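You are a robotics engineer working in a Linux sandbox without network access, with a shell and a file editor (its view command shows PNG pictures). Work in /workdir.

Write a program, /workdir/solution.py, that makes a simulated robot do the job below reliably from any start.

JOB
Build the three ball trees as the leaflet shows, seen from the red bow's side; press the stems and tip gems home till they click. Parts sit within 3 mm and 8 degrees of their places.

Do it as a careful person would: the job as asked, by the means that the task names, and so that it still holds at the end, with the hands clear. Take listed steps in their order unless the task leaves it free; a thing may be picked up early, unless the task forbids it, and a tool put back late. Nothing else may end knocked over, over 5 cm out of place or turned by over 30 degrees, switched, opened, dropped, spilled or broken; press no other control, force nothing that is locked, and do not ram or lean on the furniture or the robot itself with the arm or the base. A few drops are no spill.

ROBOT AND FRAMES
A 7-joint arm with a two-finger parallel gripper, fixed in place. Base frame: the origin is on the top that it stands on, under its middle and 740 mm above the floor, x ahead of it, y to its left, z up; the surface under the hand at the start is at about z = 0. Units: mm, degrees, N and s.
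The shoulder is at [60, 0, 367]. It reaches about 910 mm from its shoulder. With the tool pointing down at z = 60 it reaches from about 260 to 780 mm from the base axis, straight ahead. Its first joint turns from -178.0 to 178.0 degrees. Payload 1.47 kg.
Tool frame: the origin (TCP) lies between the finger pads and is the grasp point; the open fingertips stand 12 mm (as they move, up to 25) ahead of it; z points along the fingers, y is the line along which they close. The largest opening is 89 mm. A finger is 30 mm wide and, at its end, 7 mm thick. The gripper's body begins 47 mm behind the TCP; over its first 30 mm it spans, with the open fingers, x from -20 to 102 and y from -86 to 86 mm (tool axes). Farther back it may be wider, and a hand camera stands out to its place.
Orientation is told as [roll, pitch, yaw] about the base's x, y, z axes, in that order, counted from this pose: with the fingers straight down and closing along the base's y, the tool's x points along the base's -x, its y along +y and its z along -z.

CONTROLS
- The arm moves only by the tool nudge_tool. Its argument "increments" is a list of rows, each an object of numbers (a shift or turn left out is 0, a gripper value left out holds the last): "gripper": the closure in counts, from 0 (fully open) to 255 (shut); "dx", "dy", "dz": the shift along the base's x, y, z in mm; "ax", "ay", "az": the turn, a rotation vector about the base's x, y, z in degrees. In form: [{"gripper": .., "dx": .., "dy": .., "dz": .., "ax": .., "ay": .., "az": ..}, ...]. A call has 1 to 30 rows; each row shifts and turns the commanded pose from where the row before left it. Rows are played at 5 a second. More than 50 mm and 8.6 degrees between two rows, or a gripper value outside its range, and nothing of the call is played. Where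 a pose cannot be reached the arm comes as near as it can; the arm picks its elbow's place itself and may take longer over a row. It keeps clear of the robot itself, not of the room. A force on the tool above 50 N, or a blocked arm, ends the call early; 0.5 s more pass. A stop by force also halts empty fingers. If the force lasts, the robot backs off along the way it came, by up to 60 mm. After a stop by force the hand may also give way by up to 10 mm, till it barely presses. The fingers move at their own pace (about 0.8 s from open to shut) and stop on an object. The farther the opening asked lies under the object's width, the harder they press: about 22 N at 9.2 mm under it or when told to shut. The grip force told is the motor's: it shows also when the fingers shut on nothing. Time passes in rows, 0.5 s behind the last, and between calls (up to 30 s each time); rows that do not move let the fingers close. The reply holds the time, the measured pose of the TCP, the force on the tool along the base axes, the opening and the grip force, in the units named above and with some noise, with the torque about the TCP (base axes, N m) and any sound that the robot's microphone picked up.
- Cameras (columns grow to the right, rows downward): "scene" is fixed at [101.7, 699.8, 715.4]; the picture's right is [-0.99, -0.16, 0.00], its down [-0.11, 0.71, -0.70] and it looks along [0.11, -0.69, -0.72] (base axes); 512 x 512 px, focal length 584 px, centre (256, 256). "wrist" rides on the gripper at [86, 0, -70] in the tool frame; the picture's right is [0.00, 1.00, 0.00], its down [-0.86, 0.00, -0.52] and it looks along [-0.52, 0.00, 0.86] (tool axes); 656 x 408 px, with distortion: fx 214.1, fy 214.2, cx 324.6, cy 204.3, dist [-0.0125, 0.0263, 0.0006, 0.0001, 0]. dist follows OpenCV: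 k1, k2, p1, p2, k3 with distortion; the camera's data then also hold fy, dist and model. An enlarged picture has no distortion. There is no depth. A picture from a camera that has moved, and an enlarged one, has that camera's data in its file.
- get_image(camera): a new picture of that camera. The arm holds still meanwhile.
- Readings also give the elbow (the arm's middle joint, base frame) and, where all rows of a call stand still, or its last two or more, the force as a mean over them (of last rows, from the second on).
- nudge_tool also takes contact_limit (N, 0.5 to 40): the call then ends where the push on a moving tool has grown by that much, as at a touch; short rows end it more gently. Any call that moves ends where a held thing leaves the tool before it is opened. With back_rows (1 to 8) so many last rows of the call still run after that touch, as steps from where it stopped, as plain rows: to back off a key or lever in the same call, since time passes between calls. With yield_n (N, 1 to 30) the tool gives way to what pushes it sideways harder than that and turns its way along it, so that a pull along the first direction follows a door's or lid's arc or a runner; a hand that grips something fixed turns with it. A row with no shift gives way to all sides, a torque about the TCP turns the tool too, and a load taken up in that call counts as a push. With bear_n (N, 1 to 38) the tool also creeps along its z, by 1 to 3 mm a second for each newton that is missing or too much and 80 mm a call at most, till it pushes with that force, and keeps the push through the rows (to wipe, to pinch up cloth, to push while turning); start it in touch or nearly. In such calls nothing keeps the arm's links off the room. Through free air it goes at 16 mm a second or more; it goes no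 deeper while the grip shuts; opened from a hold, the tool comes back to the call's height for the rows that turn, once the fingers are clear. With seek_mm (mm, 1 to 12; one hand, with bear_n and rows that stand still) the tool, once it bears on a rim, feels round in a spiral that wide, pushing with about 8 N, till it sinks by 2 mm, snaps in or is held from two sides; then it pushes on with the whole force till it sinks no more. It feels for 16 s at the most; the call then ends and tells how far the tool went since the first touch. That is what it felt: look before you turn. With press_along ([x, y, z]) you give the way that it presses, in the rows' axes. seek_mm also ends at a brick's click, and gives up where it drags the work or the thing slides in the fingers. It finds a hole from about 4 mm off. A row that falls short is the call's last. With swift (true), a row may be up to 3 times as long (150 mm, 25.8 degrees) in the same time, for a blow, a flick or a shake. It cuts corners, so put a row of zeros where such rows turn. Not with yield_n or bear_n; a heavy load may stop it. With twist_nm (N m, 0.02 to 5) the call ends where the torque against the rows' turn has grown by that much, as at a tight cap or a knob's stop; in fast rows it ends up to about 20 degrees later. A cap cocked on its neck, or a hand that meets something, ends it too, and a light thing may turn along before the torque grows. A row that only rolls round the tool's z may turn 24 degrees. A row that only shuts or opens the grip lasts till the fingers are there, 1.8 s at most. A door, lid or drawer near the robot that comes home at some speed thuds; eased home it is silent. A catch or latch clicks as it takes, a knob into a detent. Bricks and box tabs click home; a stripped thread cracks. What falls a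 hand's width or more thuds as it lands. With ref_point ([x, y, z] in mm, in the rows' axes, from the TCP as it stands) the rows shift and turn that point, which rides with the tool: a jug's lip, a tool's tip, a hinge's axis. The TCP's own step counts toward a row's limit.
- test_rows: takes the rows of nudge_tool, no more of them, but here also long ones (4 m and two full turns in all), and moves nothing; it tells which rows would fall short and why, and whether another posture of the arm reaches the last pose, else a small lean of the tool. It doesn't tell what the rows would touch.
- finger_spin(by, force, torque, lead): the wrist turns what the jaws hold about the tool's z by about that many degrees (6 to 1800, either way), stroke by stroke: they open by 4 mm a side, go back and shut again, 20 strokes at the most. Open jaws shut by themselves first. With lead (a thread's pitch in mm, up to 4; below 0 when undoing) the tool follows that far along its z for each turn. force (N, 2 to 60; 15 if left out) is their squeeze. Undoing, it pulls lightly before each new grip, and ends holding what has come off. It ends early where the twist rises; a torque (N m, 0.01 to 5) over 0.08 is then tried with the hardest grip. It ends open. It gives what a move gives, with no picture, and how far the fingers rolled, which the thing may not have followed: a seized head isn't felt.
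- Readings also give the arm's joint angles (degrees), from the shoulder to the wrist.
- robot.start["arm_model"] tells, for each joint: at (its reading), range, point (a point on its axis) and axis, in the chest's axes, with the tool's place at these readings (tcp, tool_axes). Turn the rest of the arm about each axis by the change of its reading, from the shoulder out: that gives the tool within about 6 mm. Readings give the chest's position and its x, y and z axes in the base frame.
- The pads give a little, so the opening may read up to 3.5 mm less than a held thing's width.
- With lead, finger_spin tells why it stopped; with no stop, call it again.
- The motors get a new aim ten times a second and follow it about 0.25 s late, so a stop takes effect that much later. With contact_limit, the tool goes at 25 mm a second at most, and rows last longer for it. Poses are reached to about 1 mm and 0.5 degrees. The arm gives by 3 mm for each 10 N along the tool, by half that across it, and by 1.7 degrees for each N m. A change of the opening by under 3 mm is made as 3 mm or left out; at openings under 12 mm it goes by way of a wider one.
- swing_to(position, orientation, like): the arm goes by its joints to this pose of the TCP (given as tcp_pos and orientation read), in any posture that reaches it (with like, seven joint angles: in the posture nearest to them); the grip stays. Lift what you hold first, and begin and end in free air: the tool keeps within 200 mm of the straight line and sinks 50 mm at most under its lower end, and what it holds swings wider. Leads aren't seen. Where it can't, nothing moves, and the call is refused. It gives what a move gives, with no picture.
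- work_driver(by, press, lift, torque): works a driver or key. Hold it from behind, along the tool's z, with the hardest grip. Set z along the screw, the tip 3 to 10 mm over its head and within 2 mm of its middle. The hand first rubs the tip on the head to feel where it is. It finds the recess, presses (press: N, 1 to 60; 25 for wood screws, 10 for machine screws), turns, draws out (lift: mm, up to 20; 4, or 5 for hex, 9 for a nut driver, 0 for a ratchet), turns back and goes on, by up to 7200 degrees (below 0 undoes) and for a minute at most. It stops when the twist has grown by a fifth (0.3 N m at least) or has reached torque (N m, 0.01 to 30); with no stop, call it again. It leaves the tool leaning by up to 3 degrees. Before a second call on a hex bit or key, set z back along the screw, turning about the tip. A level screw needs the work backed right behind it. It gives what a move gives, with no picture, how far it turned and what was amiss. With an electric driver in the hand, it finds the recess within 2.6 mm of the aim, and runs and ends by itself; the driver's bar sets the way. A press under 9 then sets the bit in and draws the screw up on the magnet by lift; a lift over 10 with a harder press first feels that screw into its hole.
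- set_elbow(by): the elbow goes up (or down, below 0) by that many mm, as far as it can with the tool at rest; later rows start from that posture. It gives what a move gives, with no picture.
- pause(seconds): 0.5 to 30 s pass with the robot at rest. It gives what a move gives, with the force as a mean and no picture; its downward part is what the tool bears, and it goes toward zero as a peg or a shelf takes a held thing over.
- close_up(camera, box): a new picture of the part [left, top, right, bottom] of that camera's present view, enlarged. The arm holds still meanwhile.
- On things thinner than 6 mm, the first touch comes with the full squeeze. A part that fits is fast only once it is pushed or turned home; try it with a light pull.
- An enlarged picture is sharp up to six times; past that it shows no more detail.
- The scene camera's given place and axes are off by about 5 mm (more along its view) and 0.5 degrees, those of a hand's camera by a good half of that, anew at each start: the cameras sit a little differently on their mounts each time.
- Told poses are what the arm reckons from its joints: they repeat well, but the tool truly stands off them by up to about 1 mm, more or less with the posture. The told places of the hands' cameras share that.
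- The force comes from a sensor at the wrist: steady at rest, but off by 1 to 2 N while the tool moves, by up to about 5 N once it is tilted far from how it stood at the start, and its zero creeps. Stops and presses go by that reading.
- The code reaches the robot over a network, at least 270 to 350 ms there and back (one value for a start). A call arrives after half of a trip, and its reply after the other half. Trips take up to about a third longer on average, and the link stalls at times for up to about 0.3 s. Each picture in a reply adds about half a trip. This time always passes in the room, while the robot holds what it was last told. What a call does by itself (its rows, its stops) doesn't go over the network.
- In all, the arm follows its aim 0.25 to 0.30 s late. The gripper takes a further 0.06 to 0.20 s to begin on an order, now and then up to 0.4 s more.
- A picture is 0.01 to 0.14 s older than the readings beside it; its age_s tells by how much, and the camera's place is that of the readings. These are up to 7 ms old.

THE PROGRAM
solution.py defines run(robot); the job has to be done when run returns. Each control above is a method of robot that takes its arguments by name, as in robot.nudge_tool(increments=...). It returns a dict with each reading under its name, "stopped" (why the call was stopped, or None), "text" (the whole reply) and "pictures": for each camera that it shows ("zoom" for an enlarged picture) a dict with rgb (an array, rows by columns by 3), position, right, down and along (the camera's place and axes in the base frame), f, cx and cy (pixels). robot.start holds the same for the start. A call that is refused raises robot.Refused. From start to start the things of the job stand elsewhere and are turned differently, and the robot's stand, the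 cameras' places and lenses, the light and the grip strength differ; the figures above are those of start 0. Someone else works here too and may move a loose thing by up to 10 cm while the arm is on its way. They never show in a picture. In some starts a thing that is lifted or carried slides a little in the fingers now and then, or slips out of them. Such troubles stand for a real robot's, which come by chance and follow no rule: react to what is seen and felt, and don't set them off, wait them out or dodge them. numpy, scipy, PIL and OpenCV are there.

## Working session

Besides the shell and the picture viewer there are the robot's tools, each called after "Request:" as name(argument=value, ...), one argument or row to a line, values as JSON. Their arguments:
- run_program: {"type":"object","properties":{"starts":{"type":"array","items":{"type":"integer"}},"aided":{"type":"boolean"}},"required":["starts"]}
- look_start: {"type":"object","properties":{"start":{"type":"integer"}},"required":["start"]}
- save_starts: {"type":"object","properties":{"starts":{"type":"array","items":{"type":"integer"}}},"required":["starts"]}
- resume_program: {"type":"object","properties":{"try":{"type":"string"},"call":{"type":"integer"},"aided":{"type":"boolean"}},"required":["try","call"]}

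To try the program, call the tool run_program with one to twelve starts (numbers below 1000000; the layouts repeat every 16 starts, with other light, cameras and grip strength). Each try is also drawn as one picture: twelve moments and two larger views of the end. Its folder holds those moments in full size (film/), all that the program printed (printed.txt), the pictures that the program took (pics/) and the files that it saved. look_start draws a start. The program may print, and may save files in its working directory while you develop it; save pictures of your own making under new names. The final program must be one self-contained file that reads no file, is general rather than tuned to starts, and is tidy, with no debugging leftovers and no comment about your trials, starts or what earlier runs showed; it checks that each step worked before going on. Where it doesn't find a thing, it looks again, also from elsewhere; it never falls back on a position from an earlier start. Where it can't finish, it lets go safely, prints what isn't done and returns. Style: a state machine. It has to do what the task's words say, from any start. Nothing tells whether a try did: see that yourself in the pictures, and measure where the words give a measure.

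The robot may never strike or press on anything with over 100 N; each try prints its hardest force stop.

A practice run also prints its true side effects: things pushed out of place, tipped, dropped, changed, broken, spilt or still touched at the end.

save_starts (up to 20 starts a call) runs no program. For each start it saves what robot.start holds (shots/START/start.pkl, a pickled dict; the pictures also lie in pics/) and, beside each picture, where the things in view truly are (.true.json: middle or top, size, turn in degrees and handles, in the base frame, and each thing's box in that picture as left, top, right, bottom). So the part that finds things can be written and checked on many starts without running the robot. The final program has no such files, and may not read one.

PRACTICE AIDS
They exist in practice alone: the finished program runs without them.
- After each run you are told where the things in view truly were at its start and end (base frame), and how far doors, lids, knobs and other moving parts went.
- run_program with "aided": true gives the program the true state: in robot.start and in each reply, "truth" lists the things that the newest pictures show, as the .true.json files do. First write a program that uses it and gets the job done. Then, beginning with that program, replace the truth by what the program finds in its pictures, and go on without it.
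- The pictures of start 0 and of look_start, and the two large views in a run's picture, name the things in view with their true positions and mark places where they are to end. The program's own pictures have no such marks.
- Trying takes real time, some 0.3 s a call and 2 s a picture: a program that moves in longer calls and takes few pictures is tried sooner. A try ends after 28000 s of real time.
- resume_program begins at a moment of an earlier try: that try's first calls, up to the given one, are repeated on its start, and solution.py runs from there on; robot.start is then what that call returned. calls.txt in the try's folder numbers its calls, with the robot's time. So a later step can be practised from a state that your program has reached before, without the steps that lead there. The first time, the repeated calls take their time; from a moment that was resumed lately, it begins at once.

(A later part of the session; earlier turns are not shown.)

```bash
cd /workdir && cat src/40_view.py src/50_shapes.py src/60_survey.py
```

```text
# --------------------------------------------------------------------------
# Pictures
# --------------------------------------------------------------------------

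def camera_pose(picture):
    axes = np.array([picture['right'], picture['down'], picture['along']]).T
    return Pose(picture['position'], Rotation.from_matrix(axes).as_matrix())


def sample(image, uv):
    """Bilinear samples of an image at pixels of shape (rows, columns, 2)."""
    return cv2.remap(image, np.ascontiguousarray(uv, np.float32), None, cv2.INTER_LINEAR,
                     borderMode=cv2.BORDER_REPLICATE)


class Camera:
    """The hand camera, with the correction of its told place on the gripper."""

    def __init__(self, arm):
        self.arm = arm
        first = arm.robot.start['pictures']['wrist']
        self.told_mount = arm.pose.inverse() @ camera_pose(first)
        self.correction = Pose([0, 0, 0])
        self.f, self.centre = first['f'], vec(first['cx'], first['cy'])
        self.k1, self.k2 = first['dist'][:2]
        self.size = np.array(first['rgb'].shape[1::-1], float)

    @property
    def mount(self):
        return self.told_mount @ self.correction

    def pixels(self, tool, points):
        """Where points fall in the unenlarged picture."""
        local = (tool @ self.mount).local(points)
        flat = np.clip(local[..., :2] / np.maximum(local[..., 2:], 1), -2, 2)
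        r2 = (flat ** 2).sum(axis=-1, keepdims=True)
        return self.centre + self.f * flat * (1 + self.k1 * r2 + self.k2 * r2 ** 2)

    def take(self, low, high):
        """An enlarged picture of the box between two pixels."""
        half = np.maximum((high - low) / 2, self.size / 12)
        half = np.minimum(self.size * (half / self.size).max(), self.size / 2)
        middle = np.clip((low + high) / 2, half, self.size - half)
        box = np.r_[middle - half, middle + half].round().astype(int).tolist()
        picture = self.arm.robot.close_up(camera='wrist', box=box)['pictures']['zoom']
        return View(picture, self, finger_blocks(self.arm.pose, self.arm.opening))

    def frame(self, points, margin):
        """An enlarged picture of the points and of `margin` mm around them."""
        around = np.vstack([np.eye(3), -np.eye(3)]) * margin
        uv = self.pixels(self.arm.pose, np.reshape(points, (-1, 1, 3)) + around).reshape(-1, 2)
        return self.take(uv.min(axis=0), uv.max(axis=0))


class View:
    """One picture, with the blocks that stand in its way."""

    def __init__(self, picture, camera, blockers):
        self.camera, self.blockers = camera, blockers
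        self.told = camera_pose(picture)
        self.f, self.centre = picture['f'], vec(picture['cx'], picture['cy'])
        self.rgb = np.asarray(picture['rgb'], np.float32)
        self.size = np.array(self.rgb.shape[1::-1])
        self.log = np.log(self.rgb + 14)
        self.blurs = {}

    @property
    def eye(self):
        return self.told @ self.camera.correction

    def project(self, points):
        local = self.eye.local(points)
        return self.centre + self.f * local[..., :2] / np.maximum(local[..., 2:], 1)

    def inside(self, uv, margin=0):
        return ((uv >= margin) & (uv <= self.size - 1 - margin)).all(axis=-1)

    def scale(self, point):
        """Pixels to a millimetre at a point."""
        return self.f / max(self.eye.local(point)[2], 1)

    def hidden(self, points):
        eye = self.eye.p
        return np.any([block.hides(eye, points) for block in self.blockers]
                      + [np.zeros(points.shape[:-1], bool)], axis=0)

    def behind(self, blocks, point, radius):
        """The same picture, minding those blocks that may hide a thing at the point."""
        other = copy.copy(self)
        other.blockers = self.blockers + near(blocks, np.linspace(point, self.eye.p, 30), radius + 5)
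        return other

    def flattened(self, frame, half, step):
        """The picture as it lies on the frame's xy plane."""
        x, y = (np.arange(-h, h + step / 2, step) for h in half)
        grid = np.stack(np.meshgrid(x, y, [0.0]), -1)[:, :, 0]
        return sample(self.log, self.project(frame.at(grid)))

    def blurred(self, sigma):
        sigma = round(sigma * 2) / 2
        if sigma not in self.blurs:
            self.blurs[sigma] = cv2.GaussianBlur(self.log, (0, 0), sigma)
        return self.blurs[sigma]


# --------------------------------------------------------------------------
# Shapes, as the edges that a camera sees of them
# --------------------------------------------------------------------------

FLOOR = 43.0
HOLES = np.array([(-82.0, 0, 0), (0, 0, 0), (82.0, 0, 0)])


class Edges:
    """Short edge pieces, each with the normals of the two faces that meet in it.

    A sharp piece shows when either face is turned to the eye, a smooth one
    only on the outline.
    """

    def __init__(self, rows):
        self.rows = rows = np.array(rows, float)
        self.point, self.tangent = rows[:, :3], rows[:, 3:6]
        self.faces, self.sharp = rows[:, 6:12].reshape(-1, 2, 3), rows[:, 12] > 0

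    def showing(self, eye):
        """For eyes (..., 3) in the shape's frame: the pieces seen, and those on the outline."""
        facing = np.einsum('...ni,nfi->...nf', eye[..., None, :] - self.point, self.faces) > 0
        outline = facing[..., 0] != facing[..., 1]
        return outline | (self.sharp & facing[..., 0]), outline

    def between(self, low, high):
        """The pieces between two heights."""
        return Edges(self.rows[(self.point[:, 2] > low) & (self.point[:, 2] < high)])

    def seen(self, eye):
        shown, _ = self.showing(eye)
        return self.point[shown], self.tangent[shown]


class BallEdges(Edges):
    """The rims of a drilled ball, and the outline of its sphere."""

    def __init__(self, rows, radius, half_height):
        super().__init__(rows)
        self.radius, self.half_height = radius, half_height

    def outline(self, eye):
        away = np.linalg.norm(eye)
        around = turn_onto(UP, eye / away)
        ring = circle(1.0, 0.0, 90) @ around.T
        points = (eye * (self.radius / away) ** 2
                  + ring * self.radius * math.sqrt(1 - (self.radius / away) ** 2))
        return points, np.cross(eye / away, ring) * self.radius * 2 * math.pi / 90

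    def seen(self, eye):
        points, tangents = self.outline(eye)
        round_part = np.abs(points[:, 2]) < self.half_height
        rims = super().seen(eye)
        return np.vstack([points[round_part], rims[0]]), np.vstack([tangents[round_part], rims[1]])


def circle(radius, z, count):
    a = np.arange(count) * 2 * math.pi / count
    return np.c_[radius * np.cos(a), radius * np.sin(a), np.full(count, z)]


def line(a, b, face, other, sharp=True, spacing=1.6):
    """Rows for Edges along a straight edge."""
    a, b = np.array(a, float), np.array(b, float)
    count = max(1, round(np.linalg.norm(b - a) / spacing))
    return [[*(a + (b - a) * (k + 0.5) / count), *((b - a) / count), *face, *other, sharp]
            for k in range(count)]


def rim(radius, z, face, count=32):
    """Rows for the mouth of a hole in a flat face."""
    ring = circle(radius, z, count)
    return [[*p, *(np.cross(UP, p) * 2 * math.pi / count), *face, *face, True] for p in ring]


def lathe(profile, sharp_rings=(), facets=0, spacing=1.6):
    """Rows for a turned body from its (radius, z) profile, bottom to top."""
    count = facets or 48
    rings = [circle(r, z, count) for r, z in profile]
    bands = [unit(np.cross(np.roll(a, -1, 0) - a, b - a)) for a, b in zip(rings, rings[1:])]
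    faces = [np.tile(-UP, (count, 1))] + bands + [np.tile(UP, (count, 1))]
    rows = []
    for k, ring in enumerate(rings):
        for i in range(count):
            rows += line(ring[i - 1], ring[i], faces[k][i - 1], faces[k + 1][i - 1],
                         bool(facets) or k in sharp_rings)
            if k and np.linalg.norm(ring[i] - rings[k - 1][i]) > 2.5:
                rows += line(rings[k - 1][i], ring[i], faces[k][i - 1], faces[k][i],
                             bool(facets), spacing)
    return rows


def box_edges(low, high, z, spacing=4.0):
    """Rows for the top edges of a box."""
    corners = [(low[0], low[1], z), (high[0], low[1], z), (high[0], high[1], z), (low[0], high[1], z)]
    return [row for a, b in zip(corners, corners[1:] + corners[:1])
            for row in line(a, b, UP, UP, True, spacing)]


def ring_edges(radius, height, bore, bevel):
    h = height / 2
    profile = [(radius - bevel, -h), (radius, bevel - h), (radius, h - bevel), (radius - bevel, h)]
    return Edges(lathe(profile, (1, 2)) + rim(bore, h - bevel, UP) + rim(bore, bevel - h, -UP))


def ball_edges(radius, height, bore, bevel):
    h = height / 2
    return BallEdges(rim(bore, h - bevel, UP) + rim(bore, bevel - h, -UP), radius, h)


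def gem_edges(foot=7.8, low=-8.0, high=2.0, girdle=12.5, table=4.1, socket=4.7):
    profile = [(foot, -13), (girdle, low), (girdle, high), (table, 13)]
    return Edges(lathe(profile, facets=10) + rim(socket, -13, -UP, 16))


def stem_edges(length, bevel=1.0, tip=10.0, tip_radius=4.0, tip_bevel=1.2, shoulder=1.0):
    h = length / 2
    shaft = [(6 - bevel, -h), (6, bevel - h), (6, h - tip - shoulder), (6 - shoulder, h - tip)]
    peg = [(tip_radius, h - tip), (tip_radius, h - tip_bevel), (tip_radius - tip_bevel, h)]
    return Edges(lathe(shaft, spacing=3) + lathe(peg, (2,))[48:])


def leaflet_edges(slope=62):
    face, up = vec(0, -math.sin(math.radians(slope)), math.cos(math.radians(slope))), \
        vec(0, math.cos(math.radians(slope)), math.sin(math.radians(slope)))
    left, right = vec(-210, 0, 1), vec(210, 0, 1)
    return Edges([row for a, b in ((left, right), (left, left + up * 150), (right, right + up * 150))
                  for row in line(a, b, face, face, True, 6)])


PLINTH = Edges(box_edges((-124.7, -39.6), (124.7, 39.6), 2.5) + box_edges((-119.5, -34.5), (119.5, 34.5), 2))
BOARD = Edges(box_edges((-100, -135), (100, 135), 8, 6))
LEAFLET = leaflet_edges()


# --------------------------------------------------------------------------
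# Fitting a shape to pictures
# --------------------------------------------------------------------------

def project_edges(view, shape, pose):
    """The shape's visible pieces: points, pixels, pixel normals and lengths in mm."""
    points, tangents = shape.seen(pose.local(view.eye.p))
    points, tangents = pose.at(points), tangents @ pose.R.T
    uv = view.project(points)
    along = view.project(points + tangents / 2) - view.project(points - tangents / 2)
    keep = view.inside(uv, 4) & ~view.hidden(points)
    lengths = np.linalg.norm(along, axis=1) / view.scale(pose.p)
    return points[keep], uv[keep], unit(along[keep])[:, ::-1] * (1, -1), lengths[keep]


def match_edges(view, shape, pose, reach):
    """Looks `reach` mm to both sides of each piece for an edge in the picture.

    Gives the points, their pixel normals, where along these the edge lies,
    how clear it is (0 to 1), and the pieces' lengths.
    """
    points, uv, normals, lengths = project_edges(view, shape, pose)
    if not len(points):
        return points, normals, lengths, lengths, lengths
    span = max(1.5, reach * view.scale(pose.p))
    sigma = np.clip(span / 6, 1, 3)
    offsets = np.arange(-span - sigma, span + sigma + 0.01, sigma / 2)
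    across = uv[:, None] + normals[:, None] * offsets[:, None]
    sideways = normals[:, None, ::-1] * (2 * sigma, -2 * sigma)
    image = view.blurred(sigma)
    profile = sum(sample(image, across + k * sideways) for k in (-1, 0, 1)) / 3
    slope = np.linalg.norm(profile[:, 2:] - profile[:, :-2], axis=2)
    before, here, after = slope[:, :-2], slope[:, 1:-1], slope[:, 2:]
    offsets = offsets[2:-2]
    peaks = (here >= before) & (here > after)
    worth = peaks * np.sqrt(here) * np.exp(-(offsets / span) ** 2)
    best = worth.argmax(axis=1)
    before, here, after, worth = (a[np.arange(len(best)), best] for a in (before, here, after, worth))
    fine = np.clip((before - after) / np.minimum(before - 2 * here + after, -1e-9), -1, 1)
    clear = (worth > 0) * here ** 2 / (here ** 2 + 0.04 ** 2)
    return points, normals, (uv * normals).sum(axis=1) + offsets[best] + fine * sigma / 4, \
        clear, lengths


def misses(view, points, normals, found):
    """How many mm the points lie off the edges found for them."""
    depth = view.eye.local(points)[:, 2]
    return ((view.project(points) * normals).sum(axis=1) - found) * depth / view.f


def agreement(shape, pose, views, tolerance=0.35):
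    """For each view, the share of the shape's edges that the picture bears out."""
    shares = []
    for view in views:
        points, normals, found, clear, lengths = match_edges(view, shape, pose, 2 * tolerance)
        slack = max(tolerance, 0.7 / view.scale(pose.p))
        near = np.exp(-(misses(view, points, normals, found) / slack) ** 2 / 2)
        shares.append((near * clear * lengths).sum() / max(lengths.sum(), 15))
    return np.array(shares)


def fit(shape, pose, views, reaches=(3, 2, 1.2, 0.7, 0.5), spread=(30,) * 6, axes=None):
    """Moves the pose until the shape's edges lie on those in the pictures.

    `spread` tells how far the first guess may be off: three shifts in mm and
    three turns in degrees, along the given axes or else those of the base.
    """
    axes = np.eye(3) if axes is None else axes
    guess, stiffness = pose, np.diag(1 / np.array(spread, float) ** 2)
    for reach in reaches:
        matches = [(view, *match_edges(view, shape, pose, reach)) for view in views]
        matches = [(view, pose.local(points), *rest) for view, points, *rest in matches]
        for _ in range(3):
            drift = np.r_[(pose.p - guess.p) @ axes, turn_vector(pose.R @ guess.R.T) @ axes]
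            H, g = stiffness.copy(), stiffness @ drift
            for view, local, normals, found, clear, lengths in matches:
                points = pose.at(local)
                miss = misses(view, points, normals, found)
                ray = view.eye.local(points)
                slant = (normals * ray[:, :2]).sum(axis=1) / ray[:, 2]
                push = np.c_[normals, -slant] @ view.eye.R.T
                J = np.c_[push @ axes, np.radians(np.cross(points - pose.p, push)) @ axes]
                weight = clear * lengths / (1 + (3 * miss / reach) ** 2) ** 1.5 / (0.2 + reach / 2)
                H += J.T @ (J * weight[:, None])
                g += J.T @ (weight * miss)
            step = -np.linalg.solve(H, g)
            pose = Pose(pose.p + axes @ step[:3], turn(axes @ step[3:]) @ pose.R)
    return pose


def best_fit(shape, guesses, views, reaches=(2, 1.2, 0.7, 0.5), **priors):
    """The best of the fits from several guesses, and how well it is borne out."""
    poses = [fit(shape, guess, views, reaches, **priors) for guess in guesses]
    shares = [agreement(shape, pose, views).mean() for pose in poses]
    return poses[np.argmax(shares)], max(shares)


def find_hole(view, guess, reach):
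    """The pixel of the middle of a plinth hole near the guess, or None."""
    step = 0.5
    away = np.hypot(*np.mgrid[-10:10.1:step, -10:10.1:step])
    inner, outer = away < 5.5, (away > 7) & (away < 10)
    pattern = np.float32(outer / outer.sum() - inner / inner.sum())
    flat = view.flattened(guess, (reach + 10, reach + 10), step).mean(axis=2)
    dark = cv2.matchTemplate(flat, pattern, cv2.TM_CCORR)
    row, column = np.unravel_index(dark.argmax(), dark.shape)
    hole = guess @ Pose([column * step - reach, row * step - reach, 0])
    rays, radii = circle(1, 0, 48), np.arange(4, 9, 0.1)
    for _ in range(2):
        light = sample(view.rgb, view.project(hole.at(rays[:, None] * radii[:, None])))
        rise = ndimage.gaussian_filter1d(light.mean(axis=2), 2.5, axis=1, order=1)
        rise = np.maximum(rise - 0.5 * rise.max(axis=1, keepdims=True), 0) + 1e-9
        found = rise @ radii / rise.sum(axis=1)
        ring = least_squares(lambda x: rays[:, :2] @ x[:2] + x[2] - found, [0, 0, 6.3],
                             loss='cauchy', f_scale=0.15)
        hole = hole @ Pose([*ring.x[:2], 0])
    mouth = hole.at(circle(7, 0, 8))
    plain = view.inside(view.project(mouth), 2).all() and not view.hidden(mouth).any()
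    round_hole = np.percentile(np.abs(ring.fun), 75) < 0.25 and abs(ring.x[2] - 6.3) < 0.6
    return view.project(hole.p) if plain and round_hole and dark.max() > 0.25 else None


def calibrate(camera, plinth, views):
    """Corrects the camera's place from the plinth's holes; gives the plinth or None."""
    seen = [(view, hole, find_hole(view, plinth @ Pose(hole), 14))
            for view in views for hole in HOLES]
    seen = [sight for sight in seen if sight[2] is not None]
    spread = vec(3, 3, 6, 0.4, 0.4, 0.4, 30, 30, 0.6, 10)

    def residuals(x):
        camera.correction = Pose(x[:3], turn(x[3:6]))
        at = plinth @ Pose(x[6:9], about_z(x[9]))
        return np.concatenate([0.2 * x / spread] + [
            (view.project(at.at(hole)) - uv) / view.scale(at.p) for view, hole, uv in seen])

    best = least_squares(residuals, np.zeros(10), loss='soft_l1', f_scale=0.3, x_scale=spread)
    if (np.abs(residuals(best.x)[10:]) < 0.6).sum() < max(18, 1.7 * len(seen)):
        residuals(np.zeros(10))
        return None
    return plinth @ Pose(best.x[6:9], about_z(best.x[9]))


# --------------------------------------------------------------------------
# Finding things in the pictures from above
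# --------------------------------------------------------------------------

# Colours as (middle, spread) of log red/green, log blue/green and log
# brightness, all counted from those of the bench's wood.
WOOD = ((0, 0, -0.1), (0.07, 0.08, 0.7))
GREY = ((-0.14, 0.26, 0), (0.06, 0.08, 0.45))
PAPER = ((-0.14, 0.24, 0.3), (0.06, 0.08, 0.35))
SLATE = ((-0.21, 0.35, -0.6), (0.06, 0.08, 0.35))
RED = ((0.6, 0.3, -0.6), (0.25, 0.15, 0.6))


def tones(log):
    return np.stack([log[..., 0] - log[..., 1], log[..., 2] - log[..., 1], log.mean(axis=-1)], -1)


def wood_tone(views):
    """The commonest warm colour in the pictures."""
    pixels = np.concatenate([tones(view.blurred(1.5)[::6, ::6]).reshape(-1, 3) for view in views])
    warmth = pixels[:, 0] - pixels[:, 1]
    low, high = np.percentile(warmth, (55, 95))
    return np.median(pixels[(warmth > low) & (warmth < high)], axis=0)


def likeness(tone, colour):
    middle, spread = colour
    return np.exp(-0.5 * (((tone - middle) / spread) ** 2).sum(axis=-1))


class Map:
    """Pictures laid onto level planes, on a grid in the base frame."""

    def __init__(self, views, wood, low, high, step):
        self.views, self.wood, self.step = views, wood, step
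        self.grid = np.stack(np.meshgrid(*(np.arange(a, b, step) for a, b in zip(low, high)),
                                         indexing='ij'), -1)
        self.planes = {}

    def plane(self, z):
        """For each picture that shows it: the plane's colours and how far to trust them."""
        if z not in self.planes:
            points = self.points(z)
            self.planes[z] = []
            for view in self.views:
                uv = view.project(points)
                trust = view.inside(uv) * np.maximum(unit(view.eye.p - points)[..., 2], 0) ** 12
                if trust.any():
                    trust[trust > 0] *= ~view.hidden(points[trust > 0])
                    tone = tones(sample(view.blurred(1), uv)) - self.wood
                    self.planes[z].append((np.float32(tone), np.float32(trust)))
        return self.planes[z]

    def mean(self, z, measure):
        layers = self.plane(z)
        return np.float32(sum(measure(tone) * trust for tone, trust in layers)
                          / (sum(trust for _, trust in layers) + 1e-4))

    def share(self, z, colour):
        return self.mean(z, lambda tone: likeness(tone, colour))

    def wooden(self, points):
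        """How much the points look like wood, from the steepest view of them."""
        middle = points.mean(axis=0)
        view = max(self.views, key=lambda view: view.inside(view.project(points)).mean()
                   + unit(view.eye.p - middle)[2])
        tone = tones(sample(view.blurred(1), view.project(points)[None])) - self.wood
        return likeness(tone, WOOD).mean()

    def covers(self, point):
        inside = (point[:2] > self.grid[0, 0] + 15) & (point[:2] < self.grid[-1, -1] - 15)
        return inside.all() and any(view.inside(view.project(point), 20) for view in self.views)

    def points(self, z):
        return np.dstack([self.grid, np.full(self.grid.shape[:2], float(z))])

    def peaks(self, score, apart, least):
        """The cells of the score's local maxima, best first."""
        top = ndimage.maximum_filter(score, 2 * round(apart / self.step) + 1)
        cells = np.argwhere((score == top) & (score > least))
        return sorted(map(tuple, cells), key=lambda cell: -score[cell])

    def search(self, terms, yaws, apart):
        """Poses, best first, at which a pattern fits.

        A term is a layer and the boxes (x0, x1, y0, y1, weight) over which it is averaged.
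        """
        reach = max(math.hypot(max(map(abs, box[:2])), max(map(abs, box[2:4])))
                    for _, boxes in terms for box in boxes)
        steps = np.arange(-round(reach / self.step), round(reach / self.step) + 1) * self.step
        offsets = np.stack(np.meshgrid(steps, steps, indexing='ij'), -1)
        scores = []
        for yaw in yaws:
            x, y = np.moveaxis(offsets @ about_z(yaw)[:2, :2], -1, 0)
            scores.append(0)
            for layer, boxes in terms:
                masks = [(x > x0) & (x < x1) & (y > y0) & (y < y1) for x0, x1, y0, y1, _ in boxes]
                pattern = sum(box[4] * mask / max(mask.sum(), 1) for box, mask in zip(boxes, masks))
                scores[-1] += cv2.filter2D(layer, -1, np.float32(pattern),
                                           borderType=cv2.BORDER_CONSTANT)
        best, which = np.max(scores, axis=0), np.argmax(scores, axis=0)
        return [(best[cell], Pose([*self.grid[cell], 0], about_z(yaws[which[cell]])))
                for cell in self.peaks(best, apart, 0.2)]


def border(x, y, width, weight):
    """Boxes for Map.search all round a rectangle of half sizes x and y."""
    return [(-x, x, y, y + width, weight / 4), (-x, x, -y - width, -y, weight / 4),
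            (x, x + width, -y, y, weight / 4), (-x - width, -x, -y, y, weight / 4)]


PEGS = [(-60, 0), (25, 0), (-60, -85), (25, -85)]
RACK_HOLES = [(55, -85), (55, 0), (55, 85)]
LEVEL = (12, 12, 0.01, 0.01, 0.01, 4)
WIDE = (9, 6, 4, 2.5, 1.5)


def find_plinths(chart):
    grey = chart.share(FLOOR, GREY)
    terms = [(grey, [(-125, 125, -40, 40, 1)] + border(127, 42, 16, -1))]
    return [fit(PLINTH, pose.raised(FLOOR), chart.views, WIDE, LEVEL)
            for _, pose in chart.search(terms, np.arange(0, 180, 3), 60)[:3]]


def find_leaflet(chart):
    """The middle of the leaflet's bottom edge, y toward its back, or None."""
    paper = chart.share(10, PAPER) - chart.share(10, WOOD)
    boxes = [(-210, 210, 0, 24, 0.5), (-210, 210, -24, 0, -0.5), (-210, 210, 24, 140, 0.3),
             (-240, -214, 0, 30, -0.1), (214, 240, 0, 30, -0.1)]
    for _, pose in chart.search([(paper, boxes)], np.arange(0, 360, 3), 200)[:3]:
        if pose.R[:, 1] @ unit(pose.p) > 0.3:
            return fit(LEAFLET, pose, chart.views, (14, *WIDE), LEVEL)
    return None


def find_boards(chart, back):
    """The boards as (pose, whether it bears the rack), y toward their label walls at the back."""
    slate, wood = chart.share(8, SLATE), chart.share(8, WOOD)
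    terms = [(slate - wood, [(-100, 100, -135, 135, 0.3)] + border(84, 119, 16, 0.4)
              + border(100, 135, 16, -0.4))]
    rack = [(55, y, 30) for y in range(-100, 101, 10)]
    boards = []
    for _, pose in chart.search(terms, np.arange(0, 180, 3), 150)[:2]:
        pose = fit(BOARD, pose, chart.views, WIDE, LEVEL)
        if pose.R[:, 1] @ back < 0:
            pose = pose @ Pose([0, 0, 0], about_z(180))
        boards.append((pose, chart.wooden(pose.at(rack)) > 0.45))
    return boards


def bow_ahead(plinth, views, wood):
    """How much redder the plinth's -y side is than its +y side."""
    spots = np.array([[(x, 42, z) for x in range(-30, 31, 3)] for z in range(-30, -9, 3)], float)
    red = {1: 0.0, -1: 0.0}
    for view, side in itertools.product(views, red):
        if plinth.local(view.eye.p)[1] * side > 40:
            uv = view.project(plinth.at(spots * (1, side, 1)))
            share = likeness(tones(sample(view.log, uv)) - wood, RED) * view.inside(uv)
            red[side] = max(red[side], share.mean())
    return red[-1] - red[1]
```

```bash
cd /workdir && cat src/70_parts.py src/75_scene.py
```

```text
# --------------------------------------------------------------------------
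# The kinds of part, and how each lies
# --------------------------------------------------------------------------

def directions(step, half=False):
    """Evenly spread unit vectors about `step` degrees apart."""
    count = round(41253 / step ** 2)
    z = 1 - 2 * (np.arange(count) + 0.5) / count
    a = np.arange(count) * math.pi * (3 - math.sqrt(5))
    spread = np.c_[np.sqrt(1 - z * z) * np.cos(a), np.sqrt(1 - z * z) * np.sin(a), z]
    return spread[z > 0] if half else spread


def axes_along(axes):
    """Rotation matrices that take z to each of the unit vectors."""
    return turn(unit(np.cross(UP, axes)) * np.degrees(np.arccos(axes[:, 2:])))


def blob_pattern(radius, step):
    """Weights that compare a disc with the ring around it."""
    cells = int((radius + 10) / step) + 1
    away = np.hypot(*np.mgrid[-cells:cells + 1, -cells:cells + 1]) * step
    inner, outer = away < radius, (away > radius + 3) & (away < radius + 10)
    return np.float32(inner / inner.sum() - outer / outer.sum())


def meeting_point(views, pixels, guess, spread):
    """The point nearest to the pixels' rays, drawn a little toward the guess."""
    H = np.diag(1 / np.array(spread, float) ** 2)
    g = H @ guess
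    for view, uv in zip(views, pixels):
        ray = unit(view.eye.R @ np.r_[(uv - view.centre) / view.f, 1])
        across = np.eye(3) - np.outer(ray, ray)
        H, g = H + across, g + across @ view.eye.p
    return np.linalg.solve(H, g)


class Kind:
    """A part that stands along its z in the tree; its origin is in its middle.

    It is gripped at `grip_z` on that axis, with the fingertips reaching past
    that point by one of `bites` (the firmest first).
    """

    spins, reversible, clicks = (0,), True, False
    grip_z, bites = 0.0, (10, 7, 4.5)

    def __init__(self, name, radius, height, colour, shape):
        self.name, self.radius, self.height = name, radius, height
        self.colour, self.shape = colour, shape
        self.bound = math.hypot(radius, height / 2)

    def block(self, pose):
        return Block(pose, radius=self.bound)

    def spheres(self):
        return np.array([[0, 0, 0, self.bound]])

    def confirm(self, views, score, point):
        """A second opinion on a spot of the part's colour in pictures from afar."""
        return score, point

    def blob(self, view, wood, near, reach):
        """The pixel within `reach` mm of a point where the part's colour stands out most."""
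        facing = Pose(near, turn_onto(UP, unit(view.eye.p - near)))
        half = round(reach + self.radius + 10)
        share = likeness(tones(view.flattened(facing, (half, half), 1)) - wood, self.colour)
        score = cv2.matchTemplate(np.float32(share), blob_pattern(self.radius, 1), cv2.TM_CCORR)
        cell = np.array(np.unravel_index(score.argmax(), score.shape))[::-1]
        return view.project(facing.at([*(cell - (len(score) - 1) / 2), 0])), score.max()

    def middle(self, views, wood, near, reach):
        pixels = [self.blob(view, wood, near, reach)[0] for view in views]
        return meeting_point(views, pixels, near, (50, 50, 6))

    def guesses(self, views, middle):
        """The likeliest ways for the part to lie, by how its edges fall on the pictures'."""
        tilts = axes_along(directions(11, self.reversible))
        turns = np.concatenate([tilts @ about_z(spin) for spin in self.spins])
        scores, pixels = zip(*(edge_scores(view, self.shape, middle, turns) for view in views))
        chosen, alike = [], min(2, len(self.spins))
        for k in np.argsort(-sum(scores)):
            pose = Pose(meeting_point(views, [uv[k] for uv in pixels], middle, (9, 9, 9)), turns[k])
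            if sum(self.askew(pose, other) < 20 for other in chosen) < alike:
                chosen.append(pose)
                if len(chosen) == 4 * alike:
                    break
        return chosen

    def support(self, pose, views):
        return agreement(self.shape, pose, views).mean()

    def askew(self, a, b):
        angle = angle_between(a.axis, b.axis)
        return min(angle, 180 - angle) if self.reversible else angle

    def locate(self, views, wood, near, reach):
        """The part's pose, how well the pictures bear it out, and its lead over any other."""
        middle = self.middle(views, wood, near, reach)
        poses = [fit(self.shape, guess, views) for guess in self.guesses(views, middle)]
        ranked = sorted(((self.support(pose, views), k) for k, pose in enumerate(poses)), reverse=True)
        support, best = ranked[0][0], poses[ranked[0][1]]
        rivals = [other for other, k in ranked if self.askew(best, poses[k]) > 8]
        return best, support, support - max(rivals, default=0)


def edge_scores(view, shape, middle, turns):
    """For each way of turning a shape near a point: how well it fits at best, and at which pixel."""
    facing = Pose(middle, turn_onto(UP, unit(view.eye.p - middle)))
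    step, half, bins = 0.5, 26, 12
    flat = cv2.GaussianBlur(view.flattened(facing, (half, half), step / 2), (0, 0), 1.6)[::2, ::2]
    dy, dx = np.gradient(flat, axis=(0, 1))
    layers = []
    for a in np.arange(bins) * math.pi / bins:
        across, along = (np.linalg.norm(dx * math.cos(b) + dy * math.sin(b), axis=2)
                         for b in (a + math.pi / 2, a))
        clear = np.maximum(across - 1.5 * along, 0)
        layers.append(cv2.GaussianBlur(clear / (clear + 0.02), (0, 0), 1.6))
    local = facing.R.T @ turns
    eye = facing.local(view.eye.p)
    which, piece = np.nonzero(shape.showing(eye @ local)[0])
    points = np.einsum('nij,nj->ni', local[which], shape.point[piece])
    tangents = np.einsum('nij,nj->ni', local[which, :2], shape.tangent[piece])
    cells = ((points[:, :2] / (1 - points[:, 2:] / eye[2]) + half) / step).round().astype(int)
    layer = (np.arctan2(tangents[:, 1], tangents[:, 0]) * bins / math.pi).round().astype(int) % bins
    lengths = np.linalg.norm(tangents, axis=1)
    width = len(flat)
    layers, index = np.ravel(layers), (layer * width + cells[:, 1]) * width + cells[:, 0]
    shifts = np.array([(x, y, 0) for x in range(-8, 9, 2) for y in range(-8, 9, 2) if x * x + y * y < 70])
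    sums = np.array([np.bincount(which, layers[index + y * width + x] * lengths, len(turns))
                     for x, y, _ in shifts])
    return (sums.max(axis=0) / np.bincount(which, lengths, len(turns)),
            view.project(facing.at(shifts[sums.argmax(axis=0)] * step)))


class Ring(Kind):
    def __init__(self, name, height, colour):
        super().__init__(name, 12, height, colour, ring_edges(12, height, 6.6, 0.8))
        self.bites = np.array([1, 0.7, 0.45]) * (height / 2 - 2)


class Gem(Kind):
    spins, reversible, clicks = (0, 12, 24), False, True
    grip_z, bites = -3.0, (8, 6, 4)

    def __init__(self, name, colour):
        super().__init__(name, 12, 26, colour, gem_edges())
        self.bound = 15


class Ball(Kind):
    bites = (14, 10, 7)

    def __init__(self, name, radius, height, colour):
        super().__init__(name, radius, height, colour, ball_edges(radius, height, 6.6, 0.8))
        self.bound = radius
        self.sphere = BallEdges(rim(1, 0, UP, 1), radius, radius)
        self.mouths = Edges(rim(6.6, height / 2 - 0.8, UP) + rim(6.6, 0.8 - height / 2, -UP))

    def confirm(self, views, score, point):
        views = [view for view in views if view.inside(view.project(point), 25)]
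        pose = fit(self.sphere, Pose(point), views, (6, 4, 2.5, 1.5), (8, 8, 8, 1, 1, 1))
        roundness = agreement(self.sphere, pose, views, 0.8).mean() if views else 0
        return score * (roundness > 0.48) * roundness, pose.p

    def middle(self, views, wood, near, reach):
        rough = Pose(super().middle(views, wood, near, reach))
        return fit(self.sphere, rough, views, (6, 4, 3, 2, 1.2, 0.7), (9, 9, 9, 1, 1, 1)).p

    def guesses(self, views, middle):
        """Where the ball shows a dark spot of the bore's size."""
        turns = axes_along(directions(4, True))
        spots = [circle(r, self.height / 2 - 0.5, 12) for r in (3, 5.5, 8, 9)]
        scores = np.zeros(len(turns))
        for view, side in itertools.product(views, (1, -1)):
            points = middle + side * np.vstack(spots) @ turns.transpose(0, 2, 1)
            light = sample(view.blurred(1.5), view.project(points)).mean(axis=2)
            facing = (side * turns[:, :, 2] * unit(view.eye.p - points.mean(axis=1))).sum(axis=1)
            darker = np.percentile(light[:, 24:], 25, axis=1) - np.percentile(light[:, :24], 75, axis=1)
            scores += np.clip(darker, -0.15, 0.3) * np.clip(3 * facing - 0.5, 0, 1)
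        chosen = []
        for k in np.argsort(-scores)[:200]:
            if len(chosen) < 3 and all(abs(turns[k][:, 2] @ R[:, 2]) < 0.96 for R in chosen):
                chosen.append(turns[k])
        return [Pose(middle, R) for R in chosen]

    def support(self, pose, views):
        return min(super().support(pose, views), agreement(self.mouths, pose, views).max())


class Stem(Kind):
    reversible, clicks = False, True
    bites = (22, 14, 8, 4.5)

    def __init__(self, name, length):
        super().__init__(name, 6, length, WOOD, stem_edges(length))
        self.grip_z = length / 2 - 22
        self.head = self.shape.between(length / 2 - 12, length)

    def block(self, pose):
        return Block(pose, (0, 0, self.height / 2 - 5), 6.5)

    def spheres(self):
        return np.array([(0, 0, z, 6) for z in np.linspace(-1, 1, 12) * (self.height / 2 - 6)])


SHORT, MEDIUM, TALL = Stem('short stem', 90), Stem('medium stem', 114), Stem('tall stem', 152)
SLEEVE = Ring('trunk sleeve', 24, ((0.085, 0.1, -1.15), (0.055, 0.08, 0.75)))
BEAD = Ring('spacer bead', 13, ((0.06, -0.45, -0.3), (0.1, 0.18, 0.6)))
SILVER = Ball('silver ball', 26, 48, ((-0.14, 0.26, -0.1), (0.06, 0.08, 0.35)))
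WHITE = Ball('white ball', 21, 37, ((-0.14, 0.24, 0.3), (0.06, 0.08, 0.3)))
PINK = Gem('pink gem', ((0.54, 0.58, -0.2), (0.2, 0.18, 0.6)))
TEAL = Gem('teal gem', ((-1.0, 0.25, -0.5), (0.35, 0.18, 0.6)))
PURPLE = Gem('purple gem', ((0.19, 0.9, -0.4), (0.13, 0.25, 0.6)))


# --------------------------------------------------------------------------
# What is known of the bench
# --------------------------------------------------------------------------

# The leaflet's trees from left to right, seen from the bow's side, and its steps.
LEAFLET_TREES = ((SHORT, SLEEVE, WHITE, PINK),
                 (TALL, SLEEVE, SILVER, BEAD, WHITE, TEAL),
                 (MEDIUM, SLEEVE, SILVER, BEAD, PURPLE))
LEAFLET_STEPS = (SHORT, MEDIUM, TALL, SLEEVE, SILVER, BEAD, WHITE, PINK, PURPLE, TEAL)
STEM_DEPTH = 20.0
TIP = 10.0


class Part:
    """A loose part; `views` are the close pictures that its pose rests on."""

    def __init__(self, kind, pose, views=()):
        self.kind, self.pose, self.views = kind, pose, list(views)
        self.failed_holds = []


class Tree:
    """One tree: what it is to be made of, and how many of these parts are in place."""

    def __init__(self, name, hole, kinds):
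        self.name, self.hole, self.kinds = name, hole, kinds
        self.built = 0
        self.stem = kinds[0]
        self.top = self.stem.height - STEM_DEPTH
        self.lean = np.zeros(3)

    def level(self, index):
        """The height of a part's middle over the plinth's floor."""
        kind = self.kinds[index]
        if index == 0:
            return kind.height / 2 - STEM_DEPTH
        below = sum(other.height for other in self.kinds[1:index])
        return kind.height / 2 + (max(below, self.top - TIP) if kind.clicks else below)

    def at(self, plinth, level):
        """The pose at a height on the stem, which may lean a little in its hole."""
        axis = unit(UP + self.lean)
        return plinth @ Pose(self.hole + axis * level, turn_onto(UP, axis))

    def blocks(self, plinth, first=0):
        blocks = []
        for index in range(first, self.built):
            kind, pose = self.kinds[index], self.at(plinth, self.level(index))
            if isinstance(kind, Ring):
                blocks += [Block(pose @ Pose([0, 0, 0], about_z(a)), (10.4, 6, kind.height / 2))
                           for a in (0, 60, 120)]
            elif isinstance(kind, Ball):
                blocks.append(Block(pose.raised(kind.height / 2 - kind.radius), radius=kind.radius))
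            else:
                blocks.append(kind.block(pose))
        return blocks


class Scene:
    def __init__(self):
        self.plinth = self.leaflet = self.wood = None
        self.boards, self.parts = [], []
        self.mistakes = collections.defaultdict(list)
        self.trees = [Tree(name, hole, kinds) for name, hole, kinds
                      in zip(('left', 'middle', 'right'), HOLES, LEAFLET_TREES)]

    @property
    def table(self):
        return self.plinth.p[2] - 42

    def next_step(self):
        """The tree to work on and the kind of part that it needs, or None when all stand."""
        steps = [(tree, tree.kinds[tree.built]) for tree in self.trees
                 if tree.built < len(tree.kinds)]
        return min(steps, key=lambda step: LEAFLET_STEPS.index(step[1]), default=None)

    def wanted(self, kind):
        return sum(tree.kinds[tree.built:].count(kind) for tree in self.trees)

    def floors(self):
        """The level faces that the fingertips may come close to."""
        blocks = [Block(TABLE.pose.raised(self.table), TABLE.half),
                  box_in(self.plinth, (-126, -47, -42), (126, 41, 2.5))]
        return blocks + [box_in(board, (-102, -137, 0), (102, 137, self.table + 8))
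                         for board, _ in self.boards]

    def furniture(self):
        """The leaflet, the room behind it, and what stands fixed on the boards."""
        blocks = []
        if self.leaflet is not None:
            blocks += [box_in(self.leaflet @ Pose([0, 0, 0], turn([62, 0, 0])),
                              (-212, -4, -90), (212, 300, 4)),
                       box_in(self.leaflet, (-212, 135, 0), (212, 300, 265))]
        for board, has_rack in self.boards:
            blocks.append(box_in(board, (-101, 128, 0), (101, 136, 37)))
            if has_rack:
                blocks += [box_in(board, (39, -106, 0), (71, 106, 32)),
                           box_in(board, (-1500, 240, 0), (1500, 600, 1200))]
            else:
                blocks += [box_in(board, (x, y, 0), (x, y, 17), 6) for x, y in PEGS]
        return blocks

    def obstacles(self, without=None):
        blocks = self.furniture() + [part.kind.block(part.pose) for part in self.parts
                                     if part is not without]
        if self.plinth is not None:
            blocks += [block for tree in self.trees for block in tree.blocks(self.plinth)]
        return blocks

    def spot(self, kind, chart):
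        """The places where the pictures show a loose part of this kind, best first."""
        found = []
        for floor in (4, 42):
            z = floor + (22 if isinstance(kind, Ball) else 11)
            points = chart.points(z)
            score = cv2.filter2D(chart.share(z, kind.colour), -1, blob_pattern(kind.radius, chart.step))
            on_plinth = (np.abs(self.plinth.local(points)[..., :2]) < (125, 40)).all(axis=-1)
            score[on_plinth != (floor == 42)] = 0
            if self.leaflet is not None:
                x, y, _ = np.moveaxis(self.leaflet.local(points), -1, 0)
                score[(y > 130) | ((np.abs(x) < 212) & (y > 0))] = 0
            for cell in chart.peaks(score, 16, 0.15)[:8]:
                found.append((score[cell], points[cell]))
        standing = [block for tree in self.trees for block in tree.blocks(self.plinth)]
        found = [kind.confirm(chart.views, *sight) for sight in found
                 if not near(standing + STAND[1:], [sight[1]], 6)]
        return [point for score, point in sorted(found, key=lambda x: -x[0]) if score > 0.15]

    def take_stock(self, chart):
        """Lists the loose rings, balls and gems in the chart's area anew."""
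        self.parts = [part for part in self.parts
                      if isinstance(part.kind, Stem) or not chart.covers(part.pose.p)]
        for kind in LEAFLET_STEPS:
            if isinstance(kind, Stem) or not self.wanted(kind):
                continue
            taken = [part.pose.p for part in self.parts] + self.mistakes[kind]
            places = [point for point in self.spot(kind, chart)
                      if all(np.linalg.norm(point - other) > 16 for other in taken)]
            self.parts += [Part(kind, Pose(point)) for point in places[:self.wanted(kind) + 1]]
```

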